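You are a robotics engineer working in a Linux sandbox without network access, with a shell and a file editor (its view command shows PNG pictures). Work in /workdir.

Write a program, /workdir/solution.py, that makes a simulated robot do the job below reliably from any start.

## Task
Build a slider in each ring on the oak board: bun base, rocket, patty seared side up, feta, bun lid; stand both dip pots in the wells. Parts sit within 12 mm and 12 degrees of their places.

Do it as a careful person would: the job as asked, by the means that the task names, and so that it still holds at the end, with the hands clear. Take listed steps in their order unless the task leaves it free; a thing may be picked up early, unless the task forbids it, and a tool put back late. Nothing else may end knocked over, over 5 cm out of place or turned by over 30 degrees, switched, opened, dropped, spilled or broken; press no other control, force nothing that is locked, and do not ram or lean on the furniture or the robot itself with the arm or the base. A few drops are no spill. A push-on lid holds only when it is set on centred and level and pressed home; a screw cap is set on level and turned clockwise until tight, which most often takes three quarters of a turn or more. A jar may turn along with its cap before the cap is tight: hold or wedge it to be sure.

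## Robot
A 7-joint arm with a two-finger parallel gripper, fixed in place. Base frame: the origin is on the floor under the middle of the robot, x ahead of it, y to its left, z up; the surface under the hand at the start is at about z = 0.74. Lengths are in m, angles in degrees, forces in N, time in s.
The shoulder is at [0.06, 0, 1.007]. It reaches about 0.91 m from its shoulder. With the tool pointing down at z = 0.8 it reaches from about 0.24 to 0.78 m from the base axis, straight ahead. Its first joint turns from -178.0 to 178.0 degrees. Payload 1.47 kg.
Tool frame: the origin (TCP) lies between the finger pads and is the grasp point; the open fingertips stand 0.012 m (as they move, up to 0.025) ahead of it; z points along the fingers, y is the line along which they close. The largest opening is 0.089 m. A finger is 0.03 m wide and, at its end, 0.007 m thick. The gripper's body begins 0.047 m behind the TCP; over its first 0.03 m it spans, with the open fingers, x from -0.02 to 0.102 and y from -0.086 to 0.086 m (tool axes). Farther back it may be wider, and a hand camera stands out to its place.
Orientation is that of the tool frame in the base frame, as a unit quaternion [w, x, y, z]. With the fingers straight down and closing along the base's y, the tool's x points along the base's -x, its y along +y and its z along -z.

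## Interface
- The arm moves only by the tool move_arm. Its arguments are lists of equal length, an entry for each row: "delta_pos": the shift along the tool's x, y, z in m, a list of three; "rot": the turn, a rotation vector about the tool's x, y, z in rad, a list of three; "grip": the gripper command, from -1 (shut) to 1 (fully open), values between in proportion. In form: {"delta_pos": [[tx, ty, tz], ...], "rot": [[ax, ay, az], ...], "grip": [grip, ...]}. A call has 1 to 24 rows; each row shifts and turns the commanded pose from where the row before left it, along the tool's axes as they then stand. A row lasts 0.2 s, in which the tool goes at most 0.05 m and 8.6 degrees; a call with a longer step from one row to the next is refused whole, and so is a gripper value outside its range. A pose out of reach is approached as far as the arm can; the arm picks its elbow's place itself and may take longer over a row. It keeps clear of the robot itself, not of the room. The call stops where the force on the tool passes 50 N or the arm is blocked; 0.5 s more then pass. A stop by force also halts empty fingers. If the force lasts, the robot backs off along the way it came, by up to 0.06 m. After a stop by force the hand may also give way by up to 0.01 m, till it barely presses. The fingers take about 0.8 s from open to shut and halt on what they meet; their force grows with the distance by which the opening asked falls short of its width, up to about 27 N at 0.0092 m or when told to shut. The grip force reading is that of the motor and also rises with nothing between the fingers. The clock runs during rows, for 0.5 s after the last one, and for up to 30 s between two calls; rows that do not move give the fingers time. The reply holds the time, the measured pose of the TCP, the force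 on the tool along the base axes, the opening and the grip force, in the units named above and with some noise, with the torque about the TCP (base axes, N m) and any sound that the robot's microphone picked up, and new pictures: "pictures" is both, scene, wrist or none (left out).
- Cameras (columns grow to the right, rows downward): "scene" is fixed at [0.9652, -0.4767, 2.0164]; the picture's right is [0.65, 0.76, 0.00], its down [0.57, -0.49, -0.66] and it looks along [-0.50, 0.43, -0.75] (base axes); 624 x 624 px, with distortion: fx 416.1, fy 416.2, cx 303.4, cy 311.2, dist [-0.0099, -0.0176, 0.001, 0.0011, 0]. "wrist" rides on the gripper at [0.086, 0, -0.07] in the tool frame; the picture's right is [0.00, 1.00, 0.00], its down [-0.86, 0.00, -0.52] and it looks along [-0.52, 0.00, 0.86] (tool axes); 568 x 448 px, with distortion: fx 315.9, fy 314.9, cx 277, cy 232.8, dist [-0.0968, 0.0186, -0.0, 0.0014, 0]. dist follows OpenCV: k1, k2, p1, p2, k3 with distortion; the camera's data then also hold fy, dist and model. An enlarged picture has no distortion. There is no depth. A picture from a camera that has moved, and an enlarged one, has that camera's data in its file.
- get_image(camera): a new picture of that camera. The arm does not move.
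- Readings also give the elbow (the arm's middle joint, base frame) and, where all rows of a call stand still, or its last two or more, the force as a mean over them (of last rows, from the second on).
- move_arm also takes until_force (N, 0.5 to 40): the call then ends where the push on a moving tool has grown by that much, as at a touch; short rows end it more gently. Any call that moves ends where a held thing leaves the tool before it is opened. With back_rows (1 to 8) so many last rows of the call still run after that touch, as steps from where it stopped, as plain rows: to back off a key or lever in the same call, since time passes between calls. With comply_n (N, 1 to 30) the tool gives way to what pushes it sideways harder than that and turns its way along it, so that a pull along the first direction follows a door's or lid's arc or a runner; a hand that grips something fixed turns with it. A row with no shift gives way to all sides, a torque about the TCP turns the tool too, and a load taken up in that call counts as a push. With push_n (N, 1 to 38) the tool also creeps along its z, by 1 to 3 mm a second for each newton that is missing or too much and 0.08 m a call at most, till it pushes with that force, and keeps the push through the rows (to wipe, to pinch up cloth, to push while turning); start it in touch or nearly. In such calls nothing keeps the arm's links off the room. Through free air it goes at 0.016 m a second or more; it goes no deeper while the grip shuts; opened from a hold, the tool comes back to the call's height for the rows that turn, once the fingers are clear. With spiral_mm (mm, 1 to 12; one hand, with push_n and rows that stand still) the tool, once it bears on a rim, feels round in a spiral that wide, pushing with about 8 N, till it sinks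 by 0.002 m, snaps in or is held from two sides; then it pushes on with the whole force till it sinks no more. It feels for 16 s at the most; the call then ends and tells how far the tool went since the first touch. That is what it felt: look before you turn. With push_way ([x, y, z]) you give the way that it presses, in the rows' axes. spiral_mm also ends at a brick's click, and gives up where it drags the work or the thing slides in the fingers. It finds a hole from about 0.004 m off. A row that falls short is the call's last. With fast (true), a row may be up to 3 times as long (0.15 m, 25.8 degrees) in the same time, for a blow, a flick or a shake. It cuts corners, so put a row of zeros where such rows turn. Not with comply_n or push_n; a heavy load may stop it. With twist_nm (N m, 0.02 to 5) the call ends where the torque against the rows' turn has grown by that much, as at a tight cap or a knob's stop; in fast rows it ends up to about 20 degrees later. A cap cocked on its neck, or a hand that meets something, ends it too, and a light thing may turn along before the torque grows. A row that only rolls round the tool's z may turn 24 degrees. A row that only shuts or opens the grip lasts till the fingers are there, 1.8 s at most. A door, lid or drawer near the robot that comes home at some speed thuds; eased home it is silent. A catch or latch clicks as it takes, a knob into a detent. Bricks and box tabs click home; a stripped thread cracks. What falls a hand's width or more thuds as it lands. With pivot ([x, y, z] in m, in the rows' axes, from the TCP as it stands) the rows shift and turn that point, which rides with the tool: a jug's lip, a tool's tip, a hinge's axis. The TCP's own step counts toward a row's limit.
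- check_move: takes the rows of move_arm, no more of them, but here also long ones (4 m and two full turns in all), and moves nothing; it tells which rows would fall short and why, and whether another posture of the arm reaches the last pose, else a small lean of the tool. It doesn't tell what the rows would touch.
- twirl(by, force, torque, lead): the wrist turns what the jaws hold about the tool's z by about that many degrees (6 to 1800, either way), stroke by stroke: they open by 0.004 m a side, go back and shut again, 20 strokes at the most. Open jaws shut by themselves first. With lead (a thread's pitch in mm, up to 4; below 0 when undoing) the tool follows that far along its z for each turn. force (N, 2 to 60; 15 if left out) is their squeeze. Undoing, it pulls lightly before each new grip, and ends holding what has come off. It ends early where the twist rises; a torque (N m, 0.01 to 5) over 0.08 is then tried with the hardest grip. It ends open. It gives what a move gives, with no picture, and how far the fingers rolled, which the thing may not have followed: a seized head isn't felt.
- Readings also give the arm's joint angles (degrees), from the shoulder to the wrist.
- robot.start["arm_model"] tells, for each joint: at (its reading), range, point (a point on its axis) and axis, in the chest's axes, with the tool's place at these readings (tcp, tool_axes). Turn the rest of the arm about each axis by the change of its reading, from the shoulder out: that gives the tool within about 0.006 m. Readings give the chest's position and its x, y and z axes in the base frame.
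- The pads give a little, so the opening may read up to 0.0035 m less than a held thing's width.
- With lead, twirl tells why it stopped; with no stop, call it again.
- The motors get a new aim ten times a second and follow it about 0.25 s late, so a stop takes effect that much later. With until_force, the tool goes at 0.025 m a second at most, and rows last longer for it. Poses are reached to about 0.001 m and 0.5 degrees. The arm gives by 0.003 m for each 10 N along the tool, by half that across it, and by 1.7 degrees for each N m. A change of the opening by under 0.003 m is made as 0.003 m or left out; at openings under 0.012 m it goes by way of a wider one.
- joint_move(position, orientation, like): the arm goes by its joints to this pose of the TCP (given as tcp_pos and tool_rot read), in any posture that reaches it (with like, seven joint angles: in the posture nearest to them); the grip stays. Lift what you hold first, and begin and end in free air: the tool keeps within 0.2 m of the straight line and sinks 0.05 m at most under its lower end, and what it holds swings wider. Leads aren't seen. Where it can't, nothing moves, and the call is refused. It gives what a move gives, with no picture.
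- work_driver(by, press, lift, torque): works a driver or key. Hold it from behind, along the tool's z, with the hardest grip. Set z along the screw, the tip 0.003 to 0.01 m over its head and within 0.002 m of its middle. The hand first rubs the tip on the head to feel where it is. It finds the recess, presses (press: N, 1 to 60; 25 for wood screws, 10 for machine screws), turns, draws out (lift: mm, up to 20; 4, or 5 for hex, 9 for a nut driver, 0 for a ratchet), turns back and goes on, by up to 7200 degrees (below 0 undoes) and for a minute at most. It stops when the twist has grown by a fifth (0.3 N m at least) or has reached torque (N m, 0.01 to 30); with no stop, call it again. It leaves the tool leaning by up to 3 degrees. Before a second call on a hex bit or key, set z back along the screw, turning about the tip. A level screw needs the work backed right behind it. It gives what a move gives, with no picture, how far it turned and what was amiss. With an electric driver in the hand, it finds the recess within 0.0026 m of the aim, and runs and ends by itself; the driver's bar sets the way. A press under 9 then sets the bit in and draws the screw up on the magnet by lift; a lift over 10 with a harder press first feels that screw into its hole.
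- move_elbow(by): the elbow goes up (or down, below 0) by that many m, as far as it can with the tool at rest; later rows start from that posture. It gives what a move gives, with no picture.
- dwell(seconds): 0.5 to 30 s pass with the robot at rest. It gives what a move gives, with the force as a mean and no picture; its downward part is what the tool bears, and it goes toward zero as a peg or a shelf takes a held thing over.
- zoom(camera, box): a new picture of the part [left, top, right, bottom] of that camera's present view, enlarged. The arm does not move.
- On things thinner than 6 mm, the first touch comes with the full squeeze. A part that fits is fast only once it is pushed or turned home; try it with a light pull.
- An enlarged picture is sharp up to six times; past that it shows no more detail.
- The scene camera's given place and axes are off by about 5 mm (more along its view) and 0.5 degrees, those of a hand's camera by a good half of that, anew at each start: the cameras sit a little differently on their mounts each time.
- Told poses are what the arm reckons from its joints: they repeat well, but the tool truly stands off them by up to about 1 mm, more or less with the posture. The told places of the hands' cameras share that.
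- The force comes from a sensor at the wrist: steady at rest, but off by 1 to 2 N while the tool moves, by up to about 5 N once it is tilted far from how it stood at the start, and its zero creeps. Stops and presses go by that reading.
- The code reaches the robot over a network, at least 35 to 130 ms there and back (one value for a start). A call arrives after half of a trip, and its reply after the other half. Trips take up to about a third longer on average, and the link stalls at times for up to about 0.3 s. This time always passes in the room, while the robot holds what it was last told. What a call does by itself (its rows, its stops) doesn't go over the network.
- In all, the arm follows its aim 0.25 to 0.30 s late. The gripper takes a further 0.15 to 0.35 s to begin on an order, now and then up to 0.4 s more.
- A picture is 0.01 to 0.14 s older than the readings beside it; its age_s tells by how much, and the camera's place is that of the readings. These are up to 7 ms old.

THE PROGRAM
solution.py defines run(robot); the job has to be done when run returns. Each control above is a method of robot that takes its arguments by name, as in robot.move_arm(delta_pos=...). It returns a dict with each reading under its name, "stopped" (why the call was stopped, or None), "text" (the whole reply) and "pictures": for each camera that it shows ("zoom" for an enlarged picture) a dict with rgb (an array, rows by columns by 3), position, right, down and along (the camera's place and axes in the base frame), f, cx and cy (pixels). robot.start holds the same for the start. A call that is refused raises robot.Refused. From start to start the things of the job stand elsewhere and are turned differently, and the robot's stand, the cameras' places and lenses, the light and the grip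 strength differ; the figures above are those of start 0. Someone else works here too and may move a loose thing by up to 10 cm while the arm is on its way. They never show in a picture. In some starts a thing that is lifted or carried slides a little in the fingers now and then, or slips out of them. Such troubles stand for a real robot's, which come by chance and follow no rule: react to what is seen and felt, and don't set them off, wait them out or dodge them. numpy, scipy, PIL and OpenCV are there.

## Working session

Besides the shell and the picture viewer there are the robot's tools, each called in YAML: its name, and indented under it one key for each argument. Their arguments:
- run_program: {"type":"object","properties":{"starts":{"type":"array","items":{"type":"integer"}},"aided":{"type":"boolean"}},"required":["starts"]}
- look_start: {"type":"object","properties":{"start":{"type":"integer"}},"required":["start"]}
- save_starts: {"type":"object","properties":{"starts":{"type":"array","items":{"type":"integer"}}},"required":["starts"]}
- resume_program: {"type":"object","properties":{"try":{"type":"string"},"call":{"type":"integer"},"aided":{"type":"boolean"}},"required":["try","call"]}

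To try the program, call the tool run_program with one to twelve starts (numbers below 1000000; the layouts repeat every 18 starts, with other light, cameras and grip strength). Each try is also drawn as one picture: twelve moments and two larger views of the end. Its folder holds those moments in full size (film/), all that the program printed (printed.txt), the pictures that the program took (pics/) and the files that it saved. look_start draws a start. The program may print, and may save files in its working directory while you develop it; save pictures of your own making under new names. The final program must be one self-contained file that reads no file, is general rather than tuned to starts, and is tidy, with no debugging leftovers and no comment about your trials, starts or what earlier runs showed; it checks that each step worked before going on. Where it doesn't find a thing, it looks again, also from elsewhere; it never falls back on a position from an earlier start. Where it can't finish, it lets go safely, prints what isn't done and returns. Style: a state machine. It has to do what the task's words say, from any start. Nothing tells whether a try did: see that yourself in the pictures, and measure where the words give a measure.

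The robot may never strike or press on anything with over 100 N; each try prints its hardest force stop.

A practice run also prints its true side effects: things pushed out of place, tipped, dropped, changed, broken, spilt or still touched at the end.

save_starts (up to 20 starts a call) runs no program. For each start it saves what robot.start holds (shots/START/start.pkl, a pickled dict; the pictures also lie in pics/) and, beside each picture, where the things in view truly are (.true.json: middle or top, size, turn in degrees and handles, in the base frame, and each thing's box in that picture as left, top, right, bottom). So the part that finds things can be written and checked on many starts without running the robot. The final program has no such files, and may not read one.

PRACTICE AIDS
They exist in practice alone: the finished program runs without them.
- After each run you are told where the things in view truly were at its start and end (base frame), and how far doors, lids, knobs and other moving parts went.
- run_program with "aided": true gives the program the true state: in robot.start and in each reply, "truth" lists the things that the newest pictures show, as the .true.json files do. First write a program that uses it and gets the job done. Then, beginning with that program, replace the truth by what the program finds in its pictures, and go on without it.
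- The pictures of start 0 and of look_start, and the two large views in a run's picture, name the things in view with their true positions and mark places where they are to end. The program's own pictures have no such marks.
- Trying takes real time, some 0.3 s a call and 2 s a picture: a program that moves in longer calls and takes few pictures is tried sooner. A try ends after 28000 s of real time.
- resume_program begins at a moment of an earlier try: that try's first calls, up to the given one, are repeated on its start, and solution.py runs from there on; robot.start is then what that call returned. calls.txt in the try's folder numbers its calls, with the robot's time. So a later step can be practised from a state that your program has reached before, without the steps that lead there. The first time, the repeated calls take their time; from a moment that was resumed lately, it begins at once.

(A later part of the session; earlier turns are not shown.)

```bash
cd /workdir; ls; ls src dev; wc -l src/*; cat src/10_head* src/20_geom*
```

```text
dev
pics
runs
shots
solution.py
src
start0
tmp
dev:
base.py
build.py
calls.py
collect.py
data.py
ed.py
ev.py
exp.py
grips.py
lib.py
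mont.py
perc.py
pics.py
tail.py
view.py

src:
10_head.py
20_geom.py
30_view.py
35_colour.py
40_board.py
50_parts.py
55_table.py
60_plan.py
70_arm.py
80_job.py
  120 src/10_head.py
   87 src/20_geom.py
  130 src/30_view.py
   26 src/35_colour.py
  136 src/40_board.py
  172 src/50_parts.py
  188 src/55_table.py
  212 src/60_plan.py
   98 src/70_arm.py
  381 src/80_job.py
 1550 total
"""Build three sliders in the rings of the oak board and stand both dip pots in its wells.

The hand camera does all the looking. It is calibrated on the board's rings, the table is mapped,
and a state machine then moves one part at a time: look, grip lightly, carry low, measure the part
in the hand, set it down, look again. Lengths are in m, angles in degrees, forces in N.
"""
import copy
from collections import Counter
from dataclasses import dataclass, field, replace
from enum import Enum, auto
from functools import lru_cache

import cv2
import numpy as np
from scipy.optimize import least_squares, linprog
from scipy.spatial.transform import Rotation, Slerp

UP = np.array([0.0, 0.0, 1.0])

# The robot.
SHOULDER = np.array([0.06, 0.0, 1.007])
WRIST_BACK, WRIST_SIDE = 0.247, 0.076       # wrist centre: behind the TCP, beside the tool's axis
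UPPER_ARM, FOREARM = 0.2977, 0.3512
UPPER_ARM_KINK, FOREARM_KINK = np.radians([10.16, 12.75])
MAX_ROWS = 24
FULL_OPENING = 0.089
PAD_HALF = 0.015
HAND_BOXES = (((-0.02, -0.086, -0.077), (0.075, 0.086, -0.044)),     # corners in the tool frame: the gripper's neck,
              ((0.05, -0.045, -0.11), (0.102, 0.045, -0.068)),       # the camera,
              ((-0.055, -0.075, -0.17), (0.056, 0.075, -0.079)),     # the gripper's body
              ((-0.07, -0.13, -0.32), (0.07, 0.13, -0.19)))          # and the wrist
MAX_RANGE = 0.885                           # from the first joint's axis
CAMERA_AT = np.array([0.086, 0.0, -0.07])   # tool frame
CAMERA_ALONG = np.array([-0.518, 0.0, 0.855])
DOWN_LEAN = 31                              # the lean at which the camera looks straight down

# The furniture. Rings and wells are given along and across the board, from its middle.
TABLE_Z = 0.74
MAT_THICK = 0.008
BOARD_THICK = 0.018
BOARD_SIZE = (0.30, 0.17)
RINGS, RING_RADIUS = np.array([[-0.095, 0.035], [0.0, 0.035], [0.095, 0.035]]), 0.0318
WELLS, WELL_RADIUS = np.array([[-0.0475, -0.047], [0.0475, -0.047]]), 0.0213
WELL_DEPTH = 0.009
FOREIGN_HEIGHT, CLOTH_HEIGHT = 0.12, 0.015  # taken for things that are no part of the job

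# The way of working.
GOOD_FIT = 0.45                             # of a part's outline, from 0 to 1
HOVER = 0.07                                # the hand looks at a part from this far above its grip
NUDGES = 0.002 * np.array([[0, 0], [1, 0], [-1, 0], [0, 1], [0, -1]])   # for a pot that meets its well's rim
YAWS = np.arange(-150, 151, 10)             # of the hand, from the way that the arm points
LEANS = (-47, 70)                           # the least and the most that the hand can lean just above the table
TIPS_UPRIGHT = 66                           # let go at this tilt or less, a part falls the right way up
NEARBY = 0.13                               # what lies this near a part bears on its grip
LOOK_OPENING = 0.014                        # nearly shut fingers hide the least
SWEEPS = (((56, 28, 0, -28, -56), (-50, 0, 50)),    # bearings of the far and the near overviews,
          ((70, 42, 14, -14, -42, -70), (-66, -22, 22, 66)))    # and others for a second look
MAP_BOX = (0.0, 1.10, -0.80, 0.80)          # x from, x to, y from, y to

WOOD, OAK, BLUE, YELLOW, CRUMB, CRUST, GREEN, SEARED, WHITE, GREY, CLOTH, PAINT, RAW, TOAST, OTHER = range(15)
GROUND = (WOOD, OAK, BLUE, YELLOW)

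# Paleness, redness and brightness against the table's wood, then the spread of paleness and of
# redness, and the spread of brightness downward (shadows) and upward.
PALETTE = {
    WOOD: (0.00, 0.00, 0.00, 0.075, 0.03, 0.45, 0.2),
    OAK: (0.00, 0.08, -0.25, 0.09, 0.03, 0.5, 0.2),
    BLUE: (0.92, -0.22, -0.27, 0.12, 0.06, 0.6, 0.2),
    YELLOW: (-0.52, -0.28, 0.20, 0.10, 0.04, 0.6, 0.2),
    CRUMB: (0.14, -0.13, 0.33, 0.06, 0.03, 0.5, 0.2),
    CRUST: (-0.30, -0.04, 0.00, 0.06, 0.035, 0.5, 0.2),
    GREEN: (-0.30, -0.56, -0.45, 0.15, 0.08, 0.8, 0.25),
    SEARED: (-0.11, 0.28, -1.00, 0.13, 0.08, 0.7, 0.2),
    WHITE: (0.33, -0.09, 0.40, 0.05, 0.035, 0.4, 0.3),
    GREY: (0.36, -0.09, -0.60, 0.08, 0.04, 0.9, 0.3),
    CLOTH: (-0.24, 0.17, -0.25, 0.07, 0.04, 0.25, 0.2),
    PAINT: (0.25, -0.60, -0.50, 0.10, 0.10, 0.6, 0.4),
    RAW: (0.12, 0.19, -0.20, 0.06, 0.035, 0.4, 0.2),
    TOAST: (-0.02, -0.085, 0.22, 0.07, 0.022, 0.3, 0.2),
}


@dataclass(frozen=True)
class Kind:
    name: str
    radius: float
    height: float
    foot_radius: float
    colours: tuple          # its own colour, then what glare or shade make of it
    underside: tuple        # the colour by which its underside is told from its top, if it has one
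    outline: tuple          # heights and radii of the circles that bound what shows in its colour
    rough: float            # how far its edge strays from these circles
    ask: float              # the opening that is asked for to grip it
    squeeze: tuple = (1.2, 6.0)     # least and most grip force: food keeps a dent from 7 N on
    tip_gap: float = 0.002          # from its underside up to the fingertips
    leeway: float = 0.006           # farther from its place than this, it is set again
    play: float = 0.009             # slid farther than this in the fingers, it is gripped again

    def flight(self):
        """How high it is carried: a short fall if it slips, but one that leaves it below the fingers."""
        return max(self.height - self.tip_gap + 0.001, 0.012)

    def loose_opening(self):
        return 2 * self.radius + 0.010


BASE = Kind("bun base", 0.027, 0.016, 0.024, (CRUMB, WHITE), (TOAST,), ((0.011, 0.0268), (0.014, 0.0268)),
            rough=0.003, ask=0.0475)
ROCKET = Kind("rocket", 0.025, 0.010, 0.025, (GREEN, PAINT), (), ((0.001, 0.0225), (0.006, 0.0225)),
              rough=0.004, ask=0.0465, tip_gap=0.0015, leeway=0.007)
PATTY = Kind("patty", 0.026, 0.018, 0.024, (SEARED, RAW), (RAW,), ((0.013, 0.023), (0.016, 0.023)),
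             rough=0.003, ask=0.046)
FETA = Kind("feta", 0.022, 0.011, 0.021, (WHITE,), (), ((0.006, 0.0217), (0.010, 0.0217)),
            rough=0.001, ask=0.0421, tip_gap=0.0015)
LID = Kind("bun lid", 0.027, 0.022, 0.024, (CRUST,), (CRUMB, WHITE), ((0.007, 0.026), (0.013, 0.026), (0.019, 0.021)),
           rough=0.003, ask=0.047)
POT = Kind("dip pot", 0.025, 0.036, 0.0185, (WHITE, CRUMB), (), ((0.030, 0.022),),
           rough=0.001, ask=0.045, squeeze=(5.0, 16.0), tip_gap=0.018, leeway=0.004, play=0.005)
POT_MOUTH = (0.036, 0.0236)                 # height and radius
LAYERS = (BASE, ROCKET, PATTY, FETA, LID)


# ---------------------------------------------------------------------------------------- geometry

def unit(v):
    return v / np.linalg.norm(v, axis=-1, keepdims=True)


def wrap(angle, period=360.0):
    return (angle + period / 2) % period - period / 2


def turn(axis, angle):
    return Rotation.from_euler(axis, angle, degrees=True).as_matrix()


def turn2(angle):
    return turn("z", angle)[:2, :2]


def heading(v):
    return float(np.degrees(np.arctan2(v[1], v[0])))


def azimuth(p):
    return heading(np.asarray(p)[:2] - SHOULDER[:2])


def apart(p, q):
    """Horizontal distance."""
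    return float(np.hypot(p[0] - q[0], p[1] - q[1]))


def circle(count):
    angles = np.arange(count) * 2 * np.pi / count
    return np.stack([np.cos(angles), np.sin(angles)], -1)


def at_height(xy, z):
    xy = np.asarray(xy, float)[..., :2]
    return np.concatenate([xy, np.broadcast_to(z, xy.shape[:-1])[..., None]], -1)


def tilt_of(normal):
    return float(np.degrees(np.arccos(np.clip(normal[2], -1, 1))))


def frame_on(normal):
    """The least rotation that takes the vertical to this normal."""
    axis = np.cross(UP, normal)
    axis = unit(axis) if np.linalg.norm(axis) > 1e-9 else np.array([1.0, 0.0, 0.0])
    return Rotation.from_rotvec(axis * np.radians(tilt_of(normal))).as_matrix()


def angle_between(first, second):
    """The angle of the turn from one set of axes to another."""
    return float(np.degrees(np.arccos(np.clip((np.trace(first.T @ second) - 1) / 2, -1, 1))))


def tool_rotation(yaw, lean=0.0):
    """Fingers down, the camera's side towards yaw, the fingers swung towards that side by lean."""
    return turn("z", yaw) @ turn("y", -lean) @ np.diag([1.0, -1.0, -1.0])


def tip_ahead(opening):
    """How far the fingertips stand ahead of the TCP; they move on an arc."""
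    return float(np.sqrt(0.055 ** 2 - (opening / 2 - 0.009) ** 2) - 0.0297)


def finger_boxes(opening):
    """Boxes (low corner, high corner) in the tool frame that enclose both fingers."""
    tip, boxes = tip_ahead(opening), []
    for start, end, half, thick in ((0.0, 0.018, 0.015, 0.007), (0.018, 0.040, 0.016, 0.015),
                                    (0.040, 0.075, 0.018, 0.030)):
        for inner, outer in ((opening / 2, opening / 2 + thick), (-opening / 2 - thick, -opening / 2)):
            boxes.append((np.array([-half, inner, tip - end]), np.array([half, outer, tip - start])))
    return boxes


def box_points(low, high, spacing):
    """Points on the faces of a box."""
    ticks = [np.linspace(a, b, max(2, int(np.ceil((b - a) / spacing)) + 1)) for a, b in zip(low, high)]
    points = np.stack(np.meshgrid(*ticks), -1).reshape(-1, 3)
    return points[(np.isclose(points, low) | np.isclose(points, high)).any(1)]


SPOKES = circle(48)
```

```bash
cd /workdir; cat src/60_plan* src/70_arm*
```

```text
# ---------------------------------------------------------------------------------------- planning
# A pose of the tool is a pair: the TCP's position and the tool's axes.

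def raised(pose, by):
    return pose[0] + by * UP, pose[1]


def posture(pose):
    """The joint angles that reach a pose with the elbow up, and the span from shoulder to wrist."""
    position, rotation = pose
    along = rotation[:, 2]
    flange = position - WRIST_BACK * along - SHOULDER
    forearm = unit(at_height(flange, 0.0))
    for _ in range(4):
        side = unit(forearm - along * (forearm @ along))
        wrist = flange - WRIST_SIDE * side
        span, out, swing = np.linalg.norm(wrist), np.hypot(*wrist[:2]), np.arctan2(wrist[1], wrist[0])
        corner = np.arccos(np.clip((UPPER_ARM ** 2 + span ** 2 - FOREARM ** 2) / (2 * UPPER_ARM * span), -1, 1))
        upper = np.arctan2(out, wrist[2]) - corner
        pitch = np.arctan2(out - UPPER_ARM * np.sin(upper), UPPER_ARM * np.cos(upper) - wrist[2]) - FOREARM_KINK
        forearm = np.array([np.sin(pitch) * np.cos(swing), np.sin(pitch) * np.sin(swing), -np.cos(pitch)])
    across, hinge = np.array([-np.sin(swing), np.cos(swing), 0.0]), np.cross(forearm, along)
    shoulder = upper - UPPER_ARM_KINK
    return np.degrees([swing, shoulder, 0.0, np.pi - pitch - shoulder,
                       np.arctan2(np.cross(across, hinge) @ forearm, across @ hinge), np.arccos(forearm @ along),
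                       np.arctan2(-side @ rotation[:, 1], side @ rotation[:, 0])]), span


def strain(pose):
    """A cost that grows as the arm nears its full stretch, its joints' limits or a straight wrist."""
    (swing, _, _, elbow, roll, bend, spin), span = posture(pose)
    if span > 0.645 or elbow > 180 or bend < 12 or max(abs(roll), abs(spin)) > 160 or abs(swing) > 120:
        return np.inf
    near = np.maximum([(span - 0.615) / 0.015, (32 - bend) / 8, (elbow - 165) / 8], 0)
    return float(near @ near + (spin / 90) ** 2 + (roll / 70) ** 2)


def look_pose(point, distance, yaw, lean):
    """A pose that centres the point in the picture, as near to this yaw and lean as is easy."""
    options = []
    for other_yaw in yaw + np.array([0, -20, 20, -40, 40]):
        for other_lean in range(0, 42, 5):
            rotation = tool_rotation(other_yaw, other_lean)
            pose = point - rotation @ (CAMERA_AT + distance * CAMERA_ALONG), rotation
            options.append((strain(pose) + abs(other_yaw - yaw) / 10 + abs(other_lean - lean) / 5, pose))
    return min(options, key=lambda option: option[0])[1]


@lru_cache
def hand_points(*openings):
    """Points on the hand in the tool frame, with the fingers at each of these openings."""
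    fingers = [box_points(low, high, 0.008) for opening in openings for low, high in finger_boxes(opening)]
    return np.vstack(fingers + [box_points(low, high, max(0.02, -0.15 * high[2])) for low, high in HAND_BOXES])


def make_hold(kind, lean):
    """A part in the tool frame, gripped with the fingers leaning against it by this angle."""
    axes = tool_rotation(0, lean).T
    behind = np.clip(0.25 * kind.height / np.tan(np.radians(max(lean, 1))), 0.005, PAD_HALF * np.cos(np.radians(lean)))
    lowest_corner = np.array([-PAD_HALF, 0.0, tip_ahead(kind.ask)])
    return Part(kind, lowest_corner - axes @ [-behind, 0.0, kind.tip_gap], axes)


def squared_up(hold):
    """A part in the tool frame, once the closing fingers have centred it and turned it square to themselves."""
    normal, across = unit(hold.axes[:, 2] * [1, 0, 1]), np.array([0.0, -1.0, 0.0])
    return replace(hold, foot=hold.centre() * [1, 0, 1] - hold.kind.height / 2 * normal,
                   axes=np.stack([np.cross(across, normal), across, normal], 1))


def holding_poses(hold, part):
    """The poses of the tool, all round, at which a held part is where this one is."""
    for yaw in azimuth(part.foot) + YAWS:
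        rotation = part.axes @ turn("z", yaw) @ hold.axes.T
        yield part.foot - rotation @ hold.foot, rotation


def roomy_poses(table, poses, kind, others, opening, most_lift):
    """Costs and poses of those that the arm reaches and that leave the hand room, lifted a little if need be."""
    points = hand_points(kind.ask, (kind.ask + opening) / 2, opening)
    for pose in poses:
        cost = max(strain(pose), strain(raised(pose, HOVER)))
        if np.isfinite(cost):
            at = pose[0] + points @ pose[1].T
            near = [other for other in others if apart(other.foot, pose[0]) < 0.3]
            lift, graze = (max(0.0, (table.heights(at, near, margin) + 0.001 - at[:, 2]).max())
                           for margin in (0.003, 0.010))
            foreign = (table.grid.read(table.foreign, at) > at[:, 2]).mean()
            if lift <= most_lift:
                cost += 1500 * lift + 200 * min(graze, 0.012) + 60 * foreign + 4 * (foreign > 0)
                yield cost, raised(pose, lift)


def cheapest(options):
    return min(options, key=lambda option: option[0], default=None)


def plan_release(table, hold, goal, others, near):
    """The cost and the pose of the best way to set a held part down at its goal, or None."""
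    poses = tipping_poses(hold, goal) if hold.tumbled else holding_poses(hold, goal)
    return cheapest((cost + angle_between(pose[1], near) / 180, pose) for cost, pose in
                    roomy_poses(table, poses, hold.kind, others, hold.kind.loose_opening(), 0.002))


def plan_grip(table, part, goal, near=None):
    """The cost, pose and opening of the best grip that also allows to set the part down, or None."""
    kind, options = part.kind, []
    others = [other for other in table.loose + table.placed() if other is not part]
    slope = max((table.rest(kind, part.foot[:2], margin).axes[:, 2] for margin in (-0.005, 0.0, 0.005)), key=tilt_of)
    for lean in (0, 10, 20, 27, 34, 41, 48):
        if options and lean / 8 > cheapest(options)[0]:
            break
        hold = make_hold(kind, lean)
        release = plan_release(table, hold, goal, others, tool_rotation(azimuth(goal.foot), lean))
        for room, penalty in ((0.012, 0.0), (0.006, 1.5)) if release else ():
            opening = 2 * (kind.radius + room)
            for cost, pose in roomy_poses(table, holding_poses(hold, part), kind, others, opening, 0.35 * kind.height):
                cost += penalty + lean / 8 + release[0] / 2 + 15 * abs(pose[1][:2, 1] @ slope[:2])
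                options.append((cost + (angle_between(pose[1], near) / 15 if near is not None else 0), pose, opening))
    return cheapest(options)


def tipping_lean(hold):
    """The hand's lean for letting go of a tumbled part, and the part's tilt then.

    It is set as upright as can be if it falls upright from there; if not, flat on its back to be turned next."""
    tilts = {lean: tilt_of(tool_rotation(0, lean) @ hold.axes[:, 2]) for lean in range(LEANS[0], LEANS[1] + 1)}
    lean = (min if min(tilts.values()) <= TIPS_UPRIGHT else max)(tilts, key=tilts.get)
    return lean, tilts[lean]


def tipping_poses(hold, goal):
    """The poses of the tool, all round, at which a held part that had tumbled touches down at this goal."""
    lean, _ = tipping_lean(hold)
    for yaw in azimuth(goal.foot) + YAWS:
        held = hold.carried_by((np.zeros(3), rotation := tool_rotation(yaw, lean)))
        yield goal.foot - at_height(held.centre(), held.lowest()), rotation


def righting_grips(table, part, others, opening, lean):
    """Costs and poses of grips across a part's tilt: the best from either side at this lean."""
    rotations = [tool_rotation(yaw, lean) for yaw in azimuth(part.foot) + YAWS]
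    poses = [(part.centre() - (tip_ahead(part.kind.ask) - 0.010) * rotation[:, 2], rotation)
             for rotation in rotations if abs(rotation[:, 1] @ part.axes[:, 2]) < 0.22]
    sides = {}
    for cost, pose in roomy_poses(table, poses, part.kind, others, opening, 0.014):
        side = np.cross(pose[1][:, 1], UP) @ part.axes[:, 2] > 0
        sides.setdefault(side, []).append((cost + 10 * abs(pose[1][:, 1] @ part.axes[:, 2]), pose))
    return [cheapest(options) for options in sides.values()]


def plan_righting(table, part, goal):
    """As plan_grip for a tumbled part, which a swing of the hand rights. The goal must have room for a second swing."""
    opening, options = 2 * (part.kind.radius + 0.012), []
    others = [other for other in table.loose + table.placed() if other is not part]
    for lean in range(LEANS[1], -31, -10) if righting_grips(table, goal, others, opening, LEANS[1]) else ():
        for cost, pose in righting_grips(table, part, others, opening, lean):
            hold = part.in_frame(pose)
            if release := plan_release(table, hold, goal, others, pose[1]):
                tilt = tipping_lean(hold)[1]
                options.append((cost + release[0] + (tilt / 10 if tilt <= TIPS_UPRIGHT else 30), pose, opening))
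    return cheapest(options)


def sweep(start, end, early=0.0, late=0.0):
    """Poses on a line that is pulled aside early and late; the wrist turns the way round that it can go."""
    s = np.linspace(0, 1, 41)[:, None]
    positions = (1 - s) * start[0] + s * end[0] + 3 * s * (1 - s) * ((1 - s) * early + s * late)
    ends = []
    for position, rotation in (start, end):
        yaw = heading((frame_on(-rotation[:, 2]).T @ rotation)[:, 0])
        ends.append([wrap(yaw - azimuth(position)), *Rotation.from_matrix(tool_rotation(yaw).T @ rotation).as_rotvec()])
    return [(position, tool_rotation(azimuth(position) + yaw) @ Rotation.from_rotvec(tip).as_matrix())
            for position, (yaw, *tip) in zip(positions, (1 - s) * ends[0] + s * ends[1])]


def plan_route(table, start, end, others, opening, hold=None):
    """Poses from start to end that clear everything. A held part flies low, and round things if it can."""
    points, options = hand_points(opening)[::2], []
    gaps = np.full(len(points), 0.010 if hold else 0.020)
    way = end[0] - start[0]
    aside, arrivals = np.cross(way, UP) / 2, at_height(circle(8), 0.0) * min(np.linalg.norm(way), 0.25)
    pulls = [(side * aside, side * aside) for side in (0, -1, 1)]
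    if hold:
        points = np.vstack([points, hold.body(), hold.foot])
        gaps = np.pad(gaps, (0, len(points) - len(gaps)), constant_values=hold.kind.flight())
        pulls += [(side * aside, way / 3 + arrival) for side in (0, -1.5, 1.5) for arrival in arrivals]
    for early, late in pulls:
        poses = sweep(start, end, early, late)
        positions, rotations = (np.array(column) for column in zip(*poses))
        at = positions[:, None] + points @ rotations.transpose(0, 2, 1)
        tops = np.maximum(table.heights(at, others, 0.010), table.grid.read(table.foreign, at))
        z = positions[:, 2] + (tops + gaps - at[..., 2]).max(1)
        z = z if hold else np.maximum(z, positions[:, 2])
        z[[0, -1]] = np.maximum(z[[0, -1]], positions[[0, -1], 2])
        steps = np.linalg.norm(np.diff(positions[:, :2], axis=0, prepend=positions[:1, :2]), axis=1)
        along = np.cumsum(steps + 0.0005)
        z = (z - (1.5 if hold else 0.8) * np.maximum(np.abs(along[:, None] - along) - 0.012, 0)).max(1)
        poses, climb = list(zip(at_height(positions, z), rotations)), z - positions[:, 2]
        risks = fall_risks(table, hold.kind, at[:, -1] + climb[:, None] * UP, others) if hold else 5 * climb
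        options.append((steps @ (1 + risks) + 0.03 * min(max(map(strain, poses[3:-1:3])), 300), poses + [end]))
    return cheapest(options)[1]


def fall_risks(table, kind, feet, others):
    """How bad a slip would be at each of these places: from a height, onto an edge or a part, or off the table."""
    low, high = (table.heights(feet, [], margin) for margin in (-0.5 * kind.radius, kind.radius))
    onto_part = table.heights(feet, others, kind.radius + 0.005) > table.heights(feet, [], kind.radius + 0.005)
    return (100 * np.maximum(feet[:, 2] - low - 0.025, 0) + 150 * (high - low) + 4 * onto_part
            + 20 * ~table.grid.read(table.surface, feet))


# ---------------------------------------------------------------------------------------- the arm

class Arm:
    """The robot's controls in terms of poses in the base frame. A move tells whether it got through."""

    def __init__(self, robot):
        self.robot, self.ask = robot, FULL_OPENING
        self.note(robot.start)

    def note(self, reply):
        w, x, y, z = reply["tool_rot"]
        self.pose = np.array(reply["tcp_pos"], float), Rotation.from_quat([x, y, z, w]).as_matrix()
        self.opening, self.squeeze, self.joints = reply["width"], reply["gripper_force"], reply["joint angles"]
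        return not reply["stopped"]

    def rows(self, poses, **guard):
        """Go through the poses, a row for each."""
        poses = list(poses)
        while poses:
            (position, rotation), shifts, turns = self.pose, [], []
            while poses and len(shifts) < MAX_ROWS:
                shift = (poses[0][0] - position) @ rotation
                spin = Rotation.from_matrix(rotation.T @ poses[0][1]).as_rotvec()
                share = 1 / max(1.0, np.linalg.norm(shift) / 0.048, np.linalg.norm(spin) / 0.14)
                position = position + rotation @ (share * shift)
                rotation = rotation @ Rotation.from_rotvec(share * spin).as_matrix()
                shifts.append((share * shift).tolist())
                turns.append((share * spin).tolist())
                if share == 1:
                    poses.pop(0)
            grip = [float(np.clip(2 * self.ask / FULL_OPENING - 1, -1, 1))] * len(shifts)
            if not self.note(self.robot.move_arm(delta_pos=shifts, rot=turns, grip=grip, **guard)):
                return False
        return True

    def glide(self, poses, step=0.045, **guard):
        """Follow a path of poses, easing in and out, with rows of at most this length."""
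        poses = [self.pose] + list(poses)
        lengths = [max(np.linalg.norm(b[0] - a[0]) / step, angle_between(a[1], b[1]) / 7.5, 1e-6)
                   for a, b in zip(poses, poses[1:])]
        knots = np.concatenate([[0], np.cumsum(lengths)]) / sum(lengths)
        s = np.linspace(0, 1, int(1.5 * sum(lengths)) + 3)[1:]
        marks = np.clip(3 * s ** 2 - 2 * s ** 3, 0, knots[-1])
        positions = np.stack([np.interp(marks, knots, column) for column in np.array([p for p, _ in poses]).T], 1)
        rotations = Slerp(knots, Rotation.from_matrix([r for _, r in poses]))(marks).as_matrix()
        return self.rows(list(zip(positions, rotations)) + [poses[-1]], **guard)

    def feel(self, pose, step, force):
        """Go straight to the pose in one call of even rows and stop at a touch."""
        count = int(np.clip(np.ceil(np.linalg.norm(pose[0] - self.pose[0]) / step), 1, MAX_ROWS))
        line = np.linspace(self.pose[0], pose[0], count + 1)[1:]
        return self.rows([(position, pose[1]) for position in line], until_force=force)

    def rise_to(self, z):
        return self.pose[0][2] >= z or self.glide([raised(self.pose, z - self.pose[0][2])])

    def jump(self, pose):
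        """Go by the joints, high above the table, into the usual posture."""
        x, y, z, w = Rotation.from_matrix(pose[1]).as_quat().tolist()
        try:
            return self.note(self.robot.joint_move(position=pose[0].tolist(), orientation=[w, x, y, z],
                                                   like=posture(pose)[0].tolist()))
        except self.robot.Refused:
            return self.glide(sweep(self.pose, pose))

    def open_to(self, opening):
        self.ask = opening
        return self.rows([self.pose])

    def grip_force(self):
        """The grip force, from three readings with the fingers at rest: they can hunt on soft food."""
        readings = [(self.opening, self.squeeze)]
        while len(readings) < 3 or len(readings) < 10 and (np.ptp(readings[-3:], axis=0) > (0.001, 2.0)).any():
            self.note(self.robot.dwell(seconds=0.5))
            readings.append((self.opening, self.squeeze))
        return float(np.median(readings[-3:], axis=0)[1])

    def close_on(self, kind):
        """Close until the force is right for this kind. The fingers only take steps of over 3 mm."""
        least, most = kind.squeeze
        ask = kind.ask
        for _ in range(5):
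            self.open_to(ask)
            force = self.grip_force()
            if least <= force <= most:
                return True
            ask += 0.001 if force > most else -0.001
            self.open_to(ask + 0.008)
        return False

    def holds(self):
        """Whether something still keeps the fingers apart."""
        return self.squeeze > 0.9 or self.grip_force() > 0.45

    def picture(self, mount):
        return View(self.robot.get_image(camera="wrist")["pictures"]["wrist"], self.pose, self.opening, mount)
```

```bash
cd /workdir; cat src/80_job*
```

```text
# ---------------------------------------------------------------------------------------- the job

class State(Enum):
    SURVEY = auto()     # map the table from above and take stock of the seats
    CHOOSE = auto()     # pick the next part and its seat
    APPROACH = auto()   # hover over the part and look again
    GRIP = auto()
    CARRY = auto()
    AIM = auto()        # measure the part in the hand and check its seat
    SET_DOWN = auto()
    CHECK = auto()      # see that the part sits in its place
    RECOVER = auto()    # after a slip or a knock: let go and get clear
    REVIEW = auto()     # look over the finished board
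    END = auto()


class Job:
    def __init__(self, robot):
        self.arm = Arm(robot)
        self.seats = ([Seat(f"ring {n}", ring, LAYERS) for n, ring in enumerate(RINGS, 1)]
                      + [Seat(f"well {n}", well, (POT,), WELL_DEPTH) for n, well in enumerate(WELLS, 1)])
        self.mount, self.wood = np.zeros(6), None
        self.board = self.table = None
        self.part = self.seat = self.goal = self.grip = self.hold = self.release = None
        self.stale = False      # the map is known to be out of date
        self.mishaps = []       # the kinds of the parts with which something went wrong, and where
        self.tries = Counter()

    def run(self):
        state = State.SURVEY
        while state is not State.END:
            state = self.step(state)
        self.finish()

    def step(self, state):
        self.tries[state] += 1
        if not self.hold and (self.tries[State.SURVEY] > 25 or self.tries[State.APPROACH] > 90):
            return State.END
        return getattr(self, "do_" + state.name.lower())()

    def finish(self):
        self.rise()
        self.arm.open_to(FULL_OPENING)
        self.arm.jump(self.overview(0))
        undone = [f"{seat.name} lacks " + ", ".join(kind.name for kind in seat.missing())
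                  for seat in self.seats if seat.missing()]
        print("Not done: " + "; ".join(undone) + "." if undone else "All three sliders and both pots are in place.")

    # -- looking and moving

    def level(self):
        return self.board.top - BOARD_THICK if self.board else TABLE_Z

    def look(self):
        view = self.arm.picture(self.mount)
        if self.wood is not None:
            label_colours(view, self.wood)
        return view

    def look_from(self, pose):
        self.rise()
        self.arm.jump(pose)
        return self.look()

    def overview(self, swing, reach=0.5, distance=0.5, lean=DOWN_LEAN):
        return look_pose(at_height(SHOULDER[:2] + turn2(swing) @ [reach, 0], self.level()), distance, swing, lean)

    def board_view(self, distance, turned, lean=DOWN_LEAN):
        middle = at_height(self.board.middle, self.board.top)
        return self.look_from(look_pose(middle, distance, azimuth(middle) + turned, lean))

    def stock_view(self):
        """A view of all the seats: the board lies across the picture, above the fingers."""
        yaw = azimuth(self.board.middle) + wrap(self.board.yaw + 90 - azimuth(self.board.middle), 180)
        point = at_height(self.board.middle - turn2(yaw) @ [0.055, 0], self.board.top)
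        return self.look_from(look_pose(point, 0.36, yaw, DOWN_LEAN))

    def rise(self):
        return self.arm.rise_to(self.level() + 0.18)

    def others(self):
        return [part for part in self.table.loose + self.table.placed() if part is not self.part]

    def travel(self, pose):
        """Take the empty hand to a pose over the table, by way of the usual posture if the elbow has strayed."""
        if abs(self.arm.joints[2]) > 35:
            self.rise()
            self.arm.jump(self.overview(azimuth(self.arm.pose[0]), 0.5, 0.33))
        parts = self.table.loose + self.table.placed()
        return self.arm.glide(plan_route(self.table, self.arm.pose, pose, parts, FULL_OPENING))

    # -- finding the board and taking stock

    def set_up(self, views):
        """Calibrate the camera on the board's rings and feel how high the board is."""
        views += [self.board_view(*how) for how in ((0.30, -85), (0.25, 0, 0), (0.30, 85))]
        fit = calibrate(views, self.board, self.mount, 0.005, 0.005)
        if not fit:
            return False
        self.board = fit[1]
        for view in views:
            view.remount(fit[0])
        self.table = Table(views, self.board, self.seats)
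        spot = max(self.board.place(RINGS[[1, 0, 2]]), key=lambda xy: min(
            [apart(xy, part.foot) for part in self.table.loose] + [0.08]))
        touch = at_height(spot, self.board.top + tip_ahead(LOOK_OPENING)), tool_rotation(azimuth(spot))
        self.travel(raised(touch, HOVER))
        views.append(self.look())
        if self.arm.feel(raised(touch, 0.008), 0.005, 4.0) and not self.arm.feel(raised(touch, -0.008), 0.0007, 2.5):
            felt = self.arm.pose[0][2] - tip_ahead(self.arm.opening)
            fit = calibrate(views, replace(self.board, top=felt), self.mount, 0.005, 0.00002) or fit
        self.mount, self.board = fit
        for view in views:
            view.remount(self.mount)
        return True

    def refind_board(self, views, found):
        """Follow the board if it has been moved, with all that stands on it."""
        fit = calibrate(views, replace(found, top=self.board.top), self.mount, 0.00002, 0.00002)
        old, new = self.board, fit[1] if fit else found
        new.yaw = old.yaw + wrap(new.yaw - old.yaw, 180)
        if max(map(apart, old.place(RINGS), new.place(RINGS))) > (0.003 if fit else 0.012):
            self.board = new
            for part in self.table.placed():
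                part.foot[:2] = new.place((part.foot[:2] - old.middle) @ turn2(old.yaw))
        for view in views:
            view.remount(self.mount)

    def shows(self, views, seat, count):
        """Whether the seat has on top the colour that goes with this number of layers."""
        top = seat.pose(self.board, max(count - 1, 0))
        height, colours = (top.kind.outline[-1][0], with_shade(top.kind.colours)) if count else (0.0, (OAK, WOOD))
        return face_share(views, top, colours, height) > 0.65

    def note_top(self, seat, layer, part):
        """Make this part the seat's top layer if it is in its place; if it is not, it counts as loose."""
        lenience = 0.003 * (self.tries[seat, layer] >= 3 or self.tries["checked", seat, layer] > 0)
        in_place = apart(part.foot, seat.pose(self.board, layer).foot) < part.kind.leeway + lenience
        seat.parts[layer:] = [part] if in_place else []
        self.tries["checked", seat, layer] = int(in_place)
        return in_place

    def take_stock(self, views):
        """Strike from each seat's record the layers that the views show to be gone or out of place."""
        for seat in self.seats:
            for layer in reversed(range(len(seat.parts))):
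                part, fit = fit_part(views, seat.pose(self.board, layer), colour_edge, 0.020)
                if fit > GOOD_FIT and (layer == len(seat.parts) - 1 or self.shows(views, seat, layer + 1)):
                    self.note_top(seat, layer, part)
                    break
            else:
                if self.shows(views, seat, 0):
                    seat.parts.clear()

    def note_mishap(self, part):
        self.mishaps.append((part.kind, part.foot[:2].copy()))
        self.stale = True

    def mishap_views(self):
        """Views from three sides of the place where something last went wrong."""
        offset = self.mishaps[-1][1] - SHOULDER[:2]
        place = at_height(SHOULDER[:2] + unit(offset) * np.clip(np.linalg.norm(offset), 0.3, 0.62), self.level())
        return [self.look_from(look_pose(place, 0.33, azimuth(place) + turned, 5)) for turned in (-100, 0, 100)]

    # -- the states

    def do_survey(self):
        self.rise()
        self.arm.open_to(LOOK_OPENING)
        side = 1 if azimuth(self.arm.pose[0]) > 0 else -1
        outer, inner = SWEEPS[(self.tries[State.SURVEY] - 1) % 2]
        views = self.mishap_views() if self.mishaps else []
        far = [self.look_from(self.overview(side * swing)) for swing in outer]
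        views += far + [self.look_from(self.overview(side * swing, 0.21, 0.46, 0)) for swing in inner]
        if self.table is None:
            self.wood = wood_shade(far)
            for view in views:
                label_colours(view, self.wood)
        found = find_board(views, self.level() + BOARD_THICK)
        if found and self.table:
            self.refind_board(views, found)
            views.append(self.stock_view())
            self.take_stock(views)
        elif found:
            self.board = found
            found = self.set_up(views)
        if not found:
            self.tries["no board"] += 1
            return State.SURVEY if self.tries["no board"] < 4 else State.END
        self.table, self.stale = Table(views, self.board, self.seats, self.mishaps), False
        return State.CHOOSE

    def do_choose(self):
        if self.stale:
            return State.SURVEY
        open_seats = [seat for seat in self.seats if seat.missing()]
        if not open_seats:
            return State.REVIEW
        for kind in LAYERS + (POT,):
            seats = [seat for seat in open_seats if seat.missing()[0] is kind and self.tries[seat, len(seat.parts)] < 7]
            if seats and self.assign(kind, seats):
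                return State.APPROACH
            if seats and self.tries["no", kind] < 3:
                self.tries["no", kind] += 1
                return State.SURVEY
        return State.END

    def assign(self, kind, seats):
        """Choose a part that can be gripped and a seat for it; what lies in the seat's way is moved first."""
        goals = {seat: seat.pose(self.board, len(seat.parts)) for seat in seats}
        parts = [part for part in self.table.loose if part.kind is kind and self.tries[self.place_key(part)] < 6]
        parts.sort(key=lambda part: (self.tries[self.place_key(part)] // 2, apart(part.foot, self.board.middle)))
        for part in parts:
            nearest, *_, farthest = sorted(seats * 2, key=lambda seat: apart(goals[seat].foot, part.foot))
            self.seat = nearest if self.board.covers(part.foot) else farthest
            self.part, self.goal = part, goals[self.seat]
            for other in self.table.loose:
                if other is not part and apart(other.foot, self.goal.foot) < other.kind.radius + kind.radius + 0.012:
                    self.part, self.seat = other, None
            if self.plan():
                return True
        return False

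    @staticmethod
    def place_key(part):
        return part.kind, *np.round(part.foot[:2] / 0.04)

    def plan(self):
        """Plan the grip. A tumbled part and a pot that may stand askew are first set down on level ground."""
        part = self.part
        if part.tumbled or part.kind is POT and self.table.may_stand_askew(part):
            self.seat = None
        for goal in [self.goal] if self.seat else self.table.free_spots(part, 0.09 if part.tumbled else 0.06):
            self.goal, self.grip = goal, (plan_righting if part.tumbled else plan_grip)(self.table, part, goal)
            if self.grip:
                return True
        return False

    def do_approach(self):
        _, pose, self.arm.ask = self.grip
        place, mapped = self.place_key(self.part), self.part.foot
        self.tries[place] += 1
        if not self.travel(raised(pose, HOVER)):
            return State.RECOVER
        view = self.look()
        if not self.table.confirm(view, self.part, GOOD_FIT if self.tries[place] == 1 else 0.25):
            self.note_mishap(self.part)
            return State.SURVEY
        if not self.table.as_mapped(view, self.part) and self.tries[place] == 1:
            return State.SURVEY
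        if self.part.tumbled:
            self.grip = self.grip[0], (pose[0] + self.part.foot - mapped, pose[1]), self.grip[2]
        else:
            self.grip = plan_grip(self.table, self.part, self.goal, near=pose[1])
        return State.GRIP if self.grip else State.CHOOSE

    def do_grip(self):
        _, pose, self.arm.ask = self.grip
        over = raised(pose, np.ptp(self.part.body()[:, 2]) - self.part.kind.tip_gap + 0.012)
        if not self.arm.glide(sweep(self.arm.pose, raised(pose, HOVER - 0.01))[1:] + [over], 0.03):
            return State.RECOVER
        if not self.arm.feel(pose, 0.004, 3.5):
            if self.arm.pose[0][2] > pose[0][2] + 0.004:
                return State.RECOVER
            self.arm.glide([raised(self.arm.pose, 0.002)])
        else:
            self.arm.rows([pose])
        if not self.arm.close_on(self.part.kind):
            return State.RECOVER
        self.hold = squared_up(self.part.in_frame(self.arm.pose))
        self.table.loose.remove(self.part)
        return State.CARRY if self.arm.glide([raised(self.arm.pose, 0.012)], 0.012) else State.RECOVER

    def held(self):
        return self.hold.carried_by(self.arm.pose)

    def do_carry(self):
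        release = plan_release(self.table, self.hold, self.goal, self.others(), self.arm.pose[1])
        if release is None or not self.arm.holds():
            return State.RECOVER
        self.release = release[1]
        over = raised(self.release, self.hold.kind.flight() + (self.seat.depth if self.seat else 0.0))
        route = plan_route(self.table, self.arm.pose, over, self.others(), self.arm.opening, self.hold)
        if not (self.arm.glide(route, 0.03) and self.arm.holds()):
            return State.RECOVER
        return State.AIM if self.seat else State.SET_DOWN

    def do_aim(self):
        view, held = self.look(), self.held()
        seen, fit = fit_close(view, held, 0.016)
        slid = fit > 0.3 and abs((seen.foot - held.foot) @ held.axes[:, 0]) > held.kind.play
        view = view.behind([held.body(0.003), seen.body(0.003)])
        self.stale = not board_in_place(view, self.board)
        if (slid or self.stale) and self.doubt():
            return self.set_aside()
        if self.seat.depth and fit > 0.3:
            shift, _ = fit_shift(*well_rim(view, self.goal.foot[:2], self.board.top, 0.005), 0.0005)
            shift = np.clip(shift - (seen.foot - held.foot)[:2], -0.004, 0.004)
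            self.release = self.release[0] + at_height(shift, 0.0), self.release[1]
        return State.SET_DOWN

    def doubt(self):
        """Count a doubt about this layer of the seat, and tell whether to act on it."""
        key = "doubts", self.seat, len(self.seat.parts)
        self.tries[key] += 1
        return self.tries[key] <= 2

    def set_aside(self):
        """Make a free spot the goal of the held part."""
        spots = self.table.free_spots(self.held(), 0.06)
        self.seat = None
        self.goal = next((spot for spot in spots if plan_release(
            self.table, self.hold, spot, self.others(), self.arm.pose[1])), self.goal)
        return State.CARRY

    def sink_pot(self):
        """Lower the held pot into its well, with small nudges if it meets the rim. True once it is in."""
        position, rotation = self.release
        for nudge in at_height(NUDGES, 0.0) @ turn("z", heading(rotation[:, 0])).T:
            pose = position + nudge, rotation
            self.arm.glide([raised(pose, WELL_DEPTH + 0.005)], 0.012)
            self.arm.feel(raised(pose, -0.003), 0.001, 4.0)
            if self.arm.pose[0][2] < position[2] + 0.5 * WELL_DEPTH:
                return True
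        return False

    def do_set_down(self):
        if self.seat and self.seat.depth:
            if not self.sink_pot():
                return State.RECOVER
        elif self.arm.feel(raised(self.release, -0.006 if self.seat else -0.015), 0.001, 2.0):
            if self.seat and self.doubt():
                return State.RECOVER
        elif self.seat and self.arm.pose[0][2] > self.release[0][2] + 0.010 and self.doubt():
            return State.RECOVER
        self.arm.open_to(self.hold.kind.loose_opening())
        self.hold = None
        self.arm.ask += 0.004
        return State.CHECK if self.arm.glide([raised(self.arm.pose, HOVER)], 0.03) else State.RECOVER

    def do_check(self):
        if self.part.tumbled:
            self.note_mishap(self.goal)
            return State.SURVEY
        view = self.look()
        if self.seat is None:
            self.table.loose.append(self.goal)
            self.stale |= not self.table.confirm(view, self.goal, GOOD_FIT)
            return State.CHOOSE
        layer = len(self.seat.parts)
        self.tries[self.seat, layer] += 1
        self.seat.parts.append(self.goal)
        part, fit = fit_close(view, self.goal, 0.020)
        if not (board_in_place(view, self.board) and fit > GOOD_FIT and self.note_top(self.seat, layer, part)):
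            self.note_mishap(self.goal)
        return State.CHOOSE

    def do_recover(self):
        self.note_mishap(self.held() if self.hold else self.part)
        if self.hold and self.arm.holds():
            self.tries["knocks"] += 1
            if self.tries["knocks"] < 8:
                return self.set_aside()
            for _ in range(6):
                if not self.arm.feel(raised(self.arm.pose, -0.024), 0.001, 2.5):
                    break
        self.hold = None
        self.arm.open_to(max(self.arm.ask, self.part.kind.loose_opening()))
        return State.SURVEY

    def do_review(self):
        self.rise()
        self.arm.open_to(LOOK_OPENING)
        self.take_stock([self.board_view(0.36, -80), self.stock_view(), self.board_view(0.36, 80)])
        return State.SURVEY if any(seat.missing() for seat in self.seats) else State.END


def run(robot):
    Job(robot).run()
```

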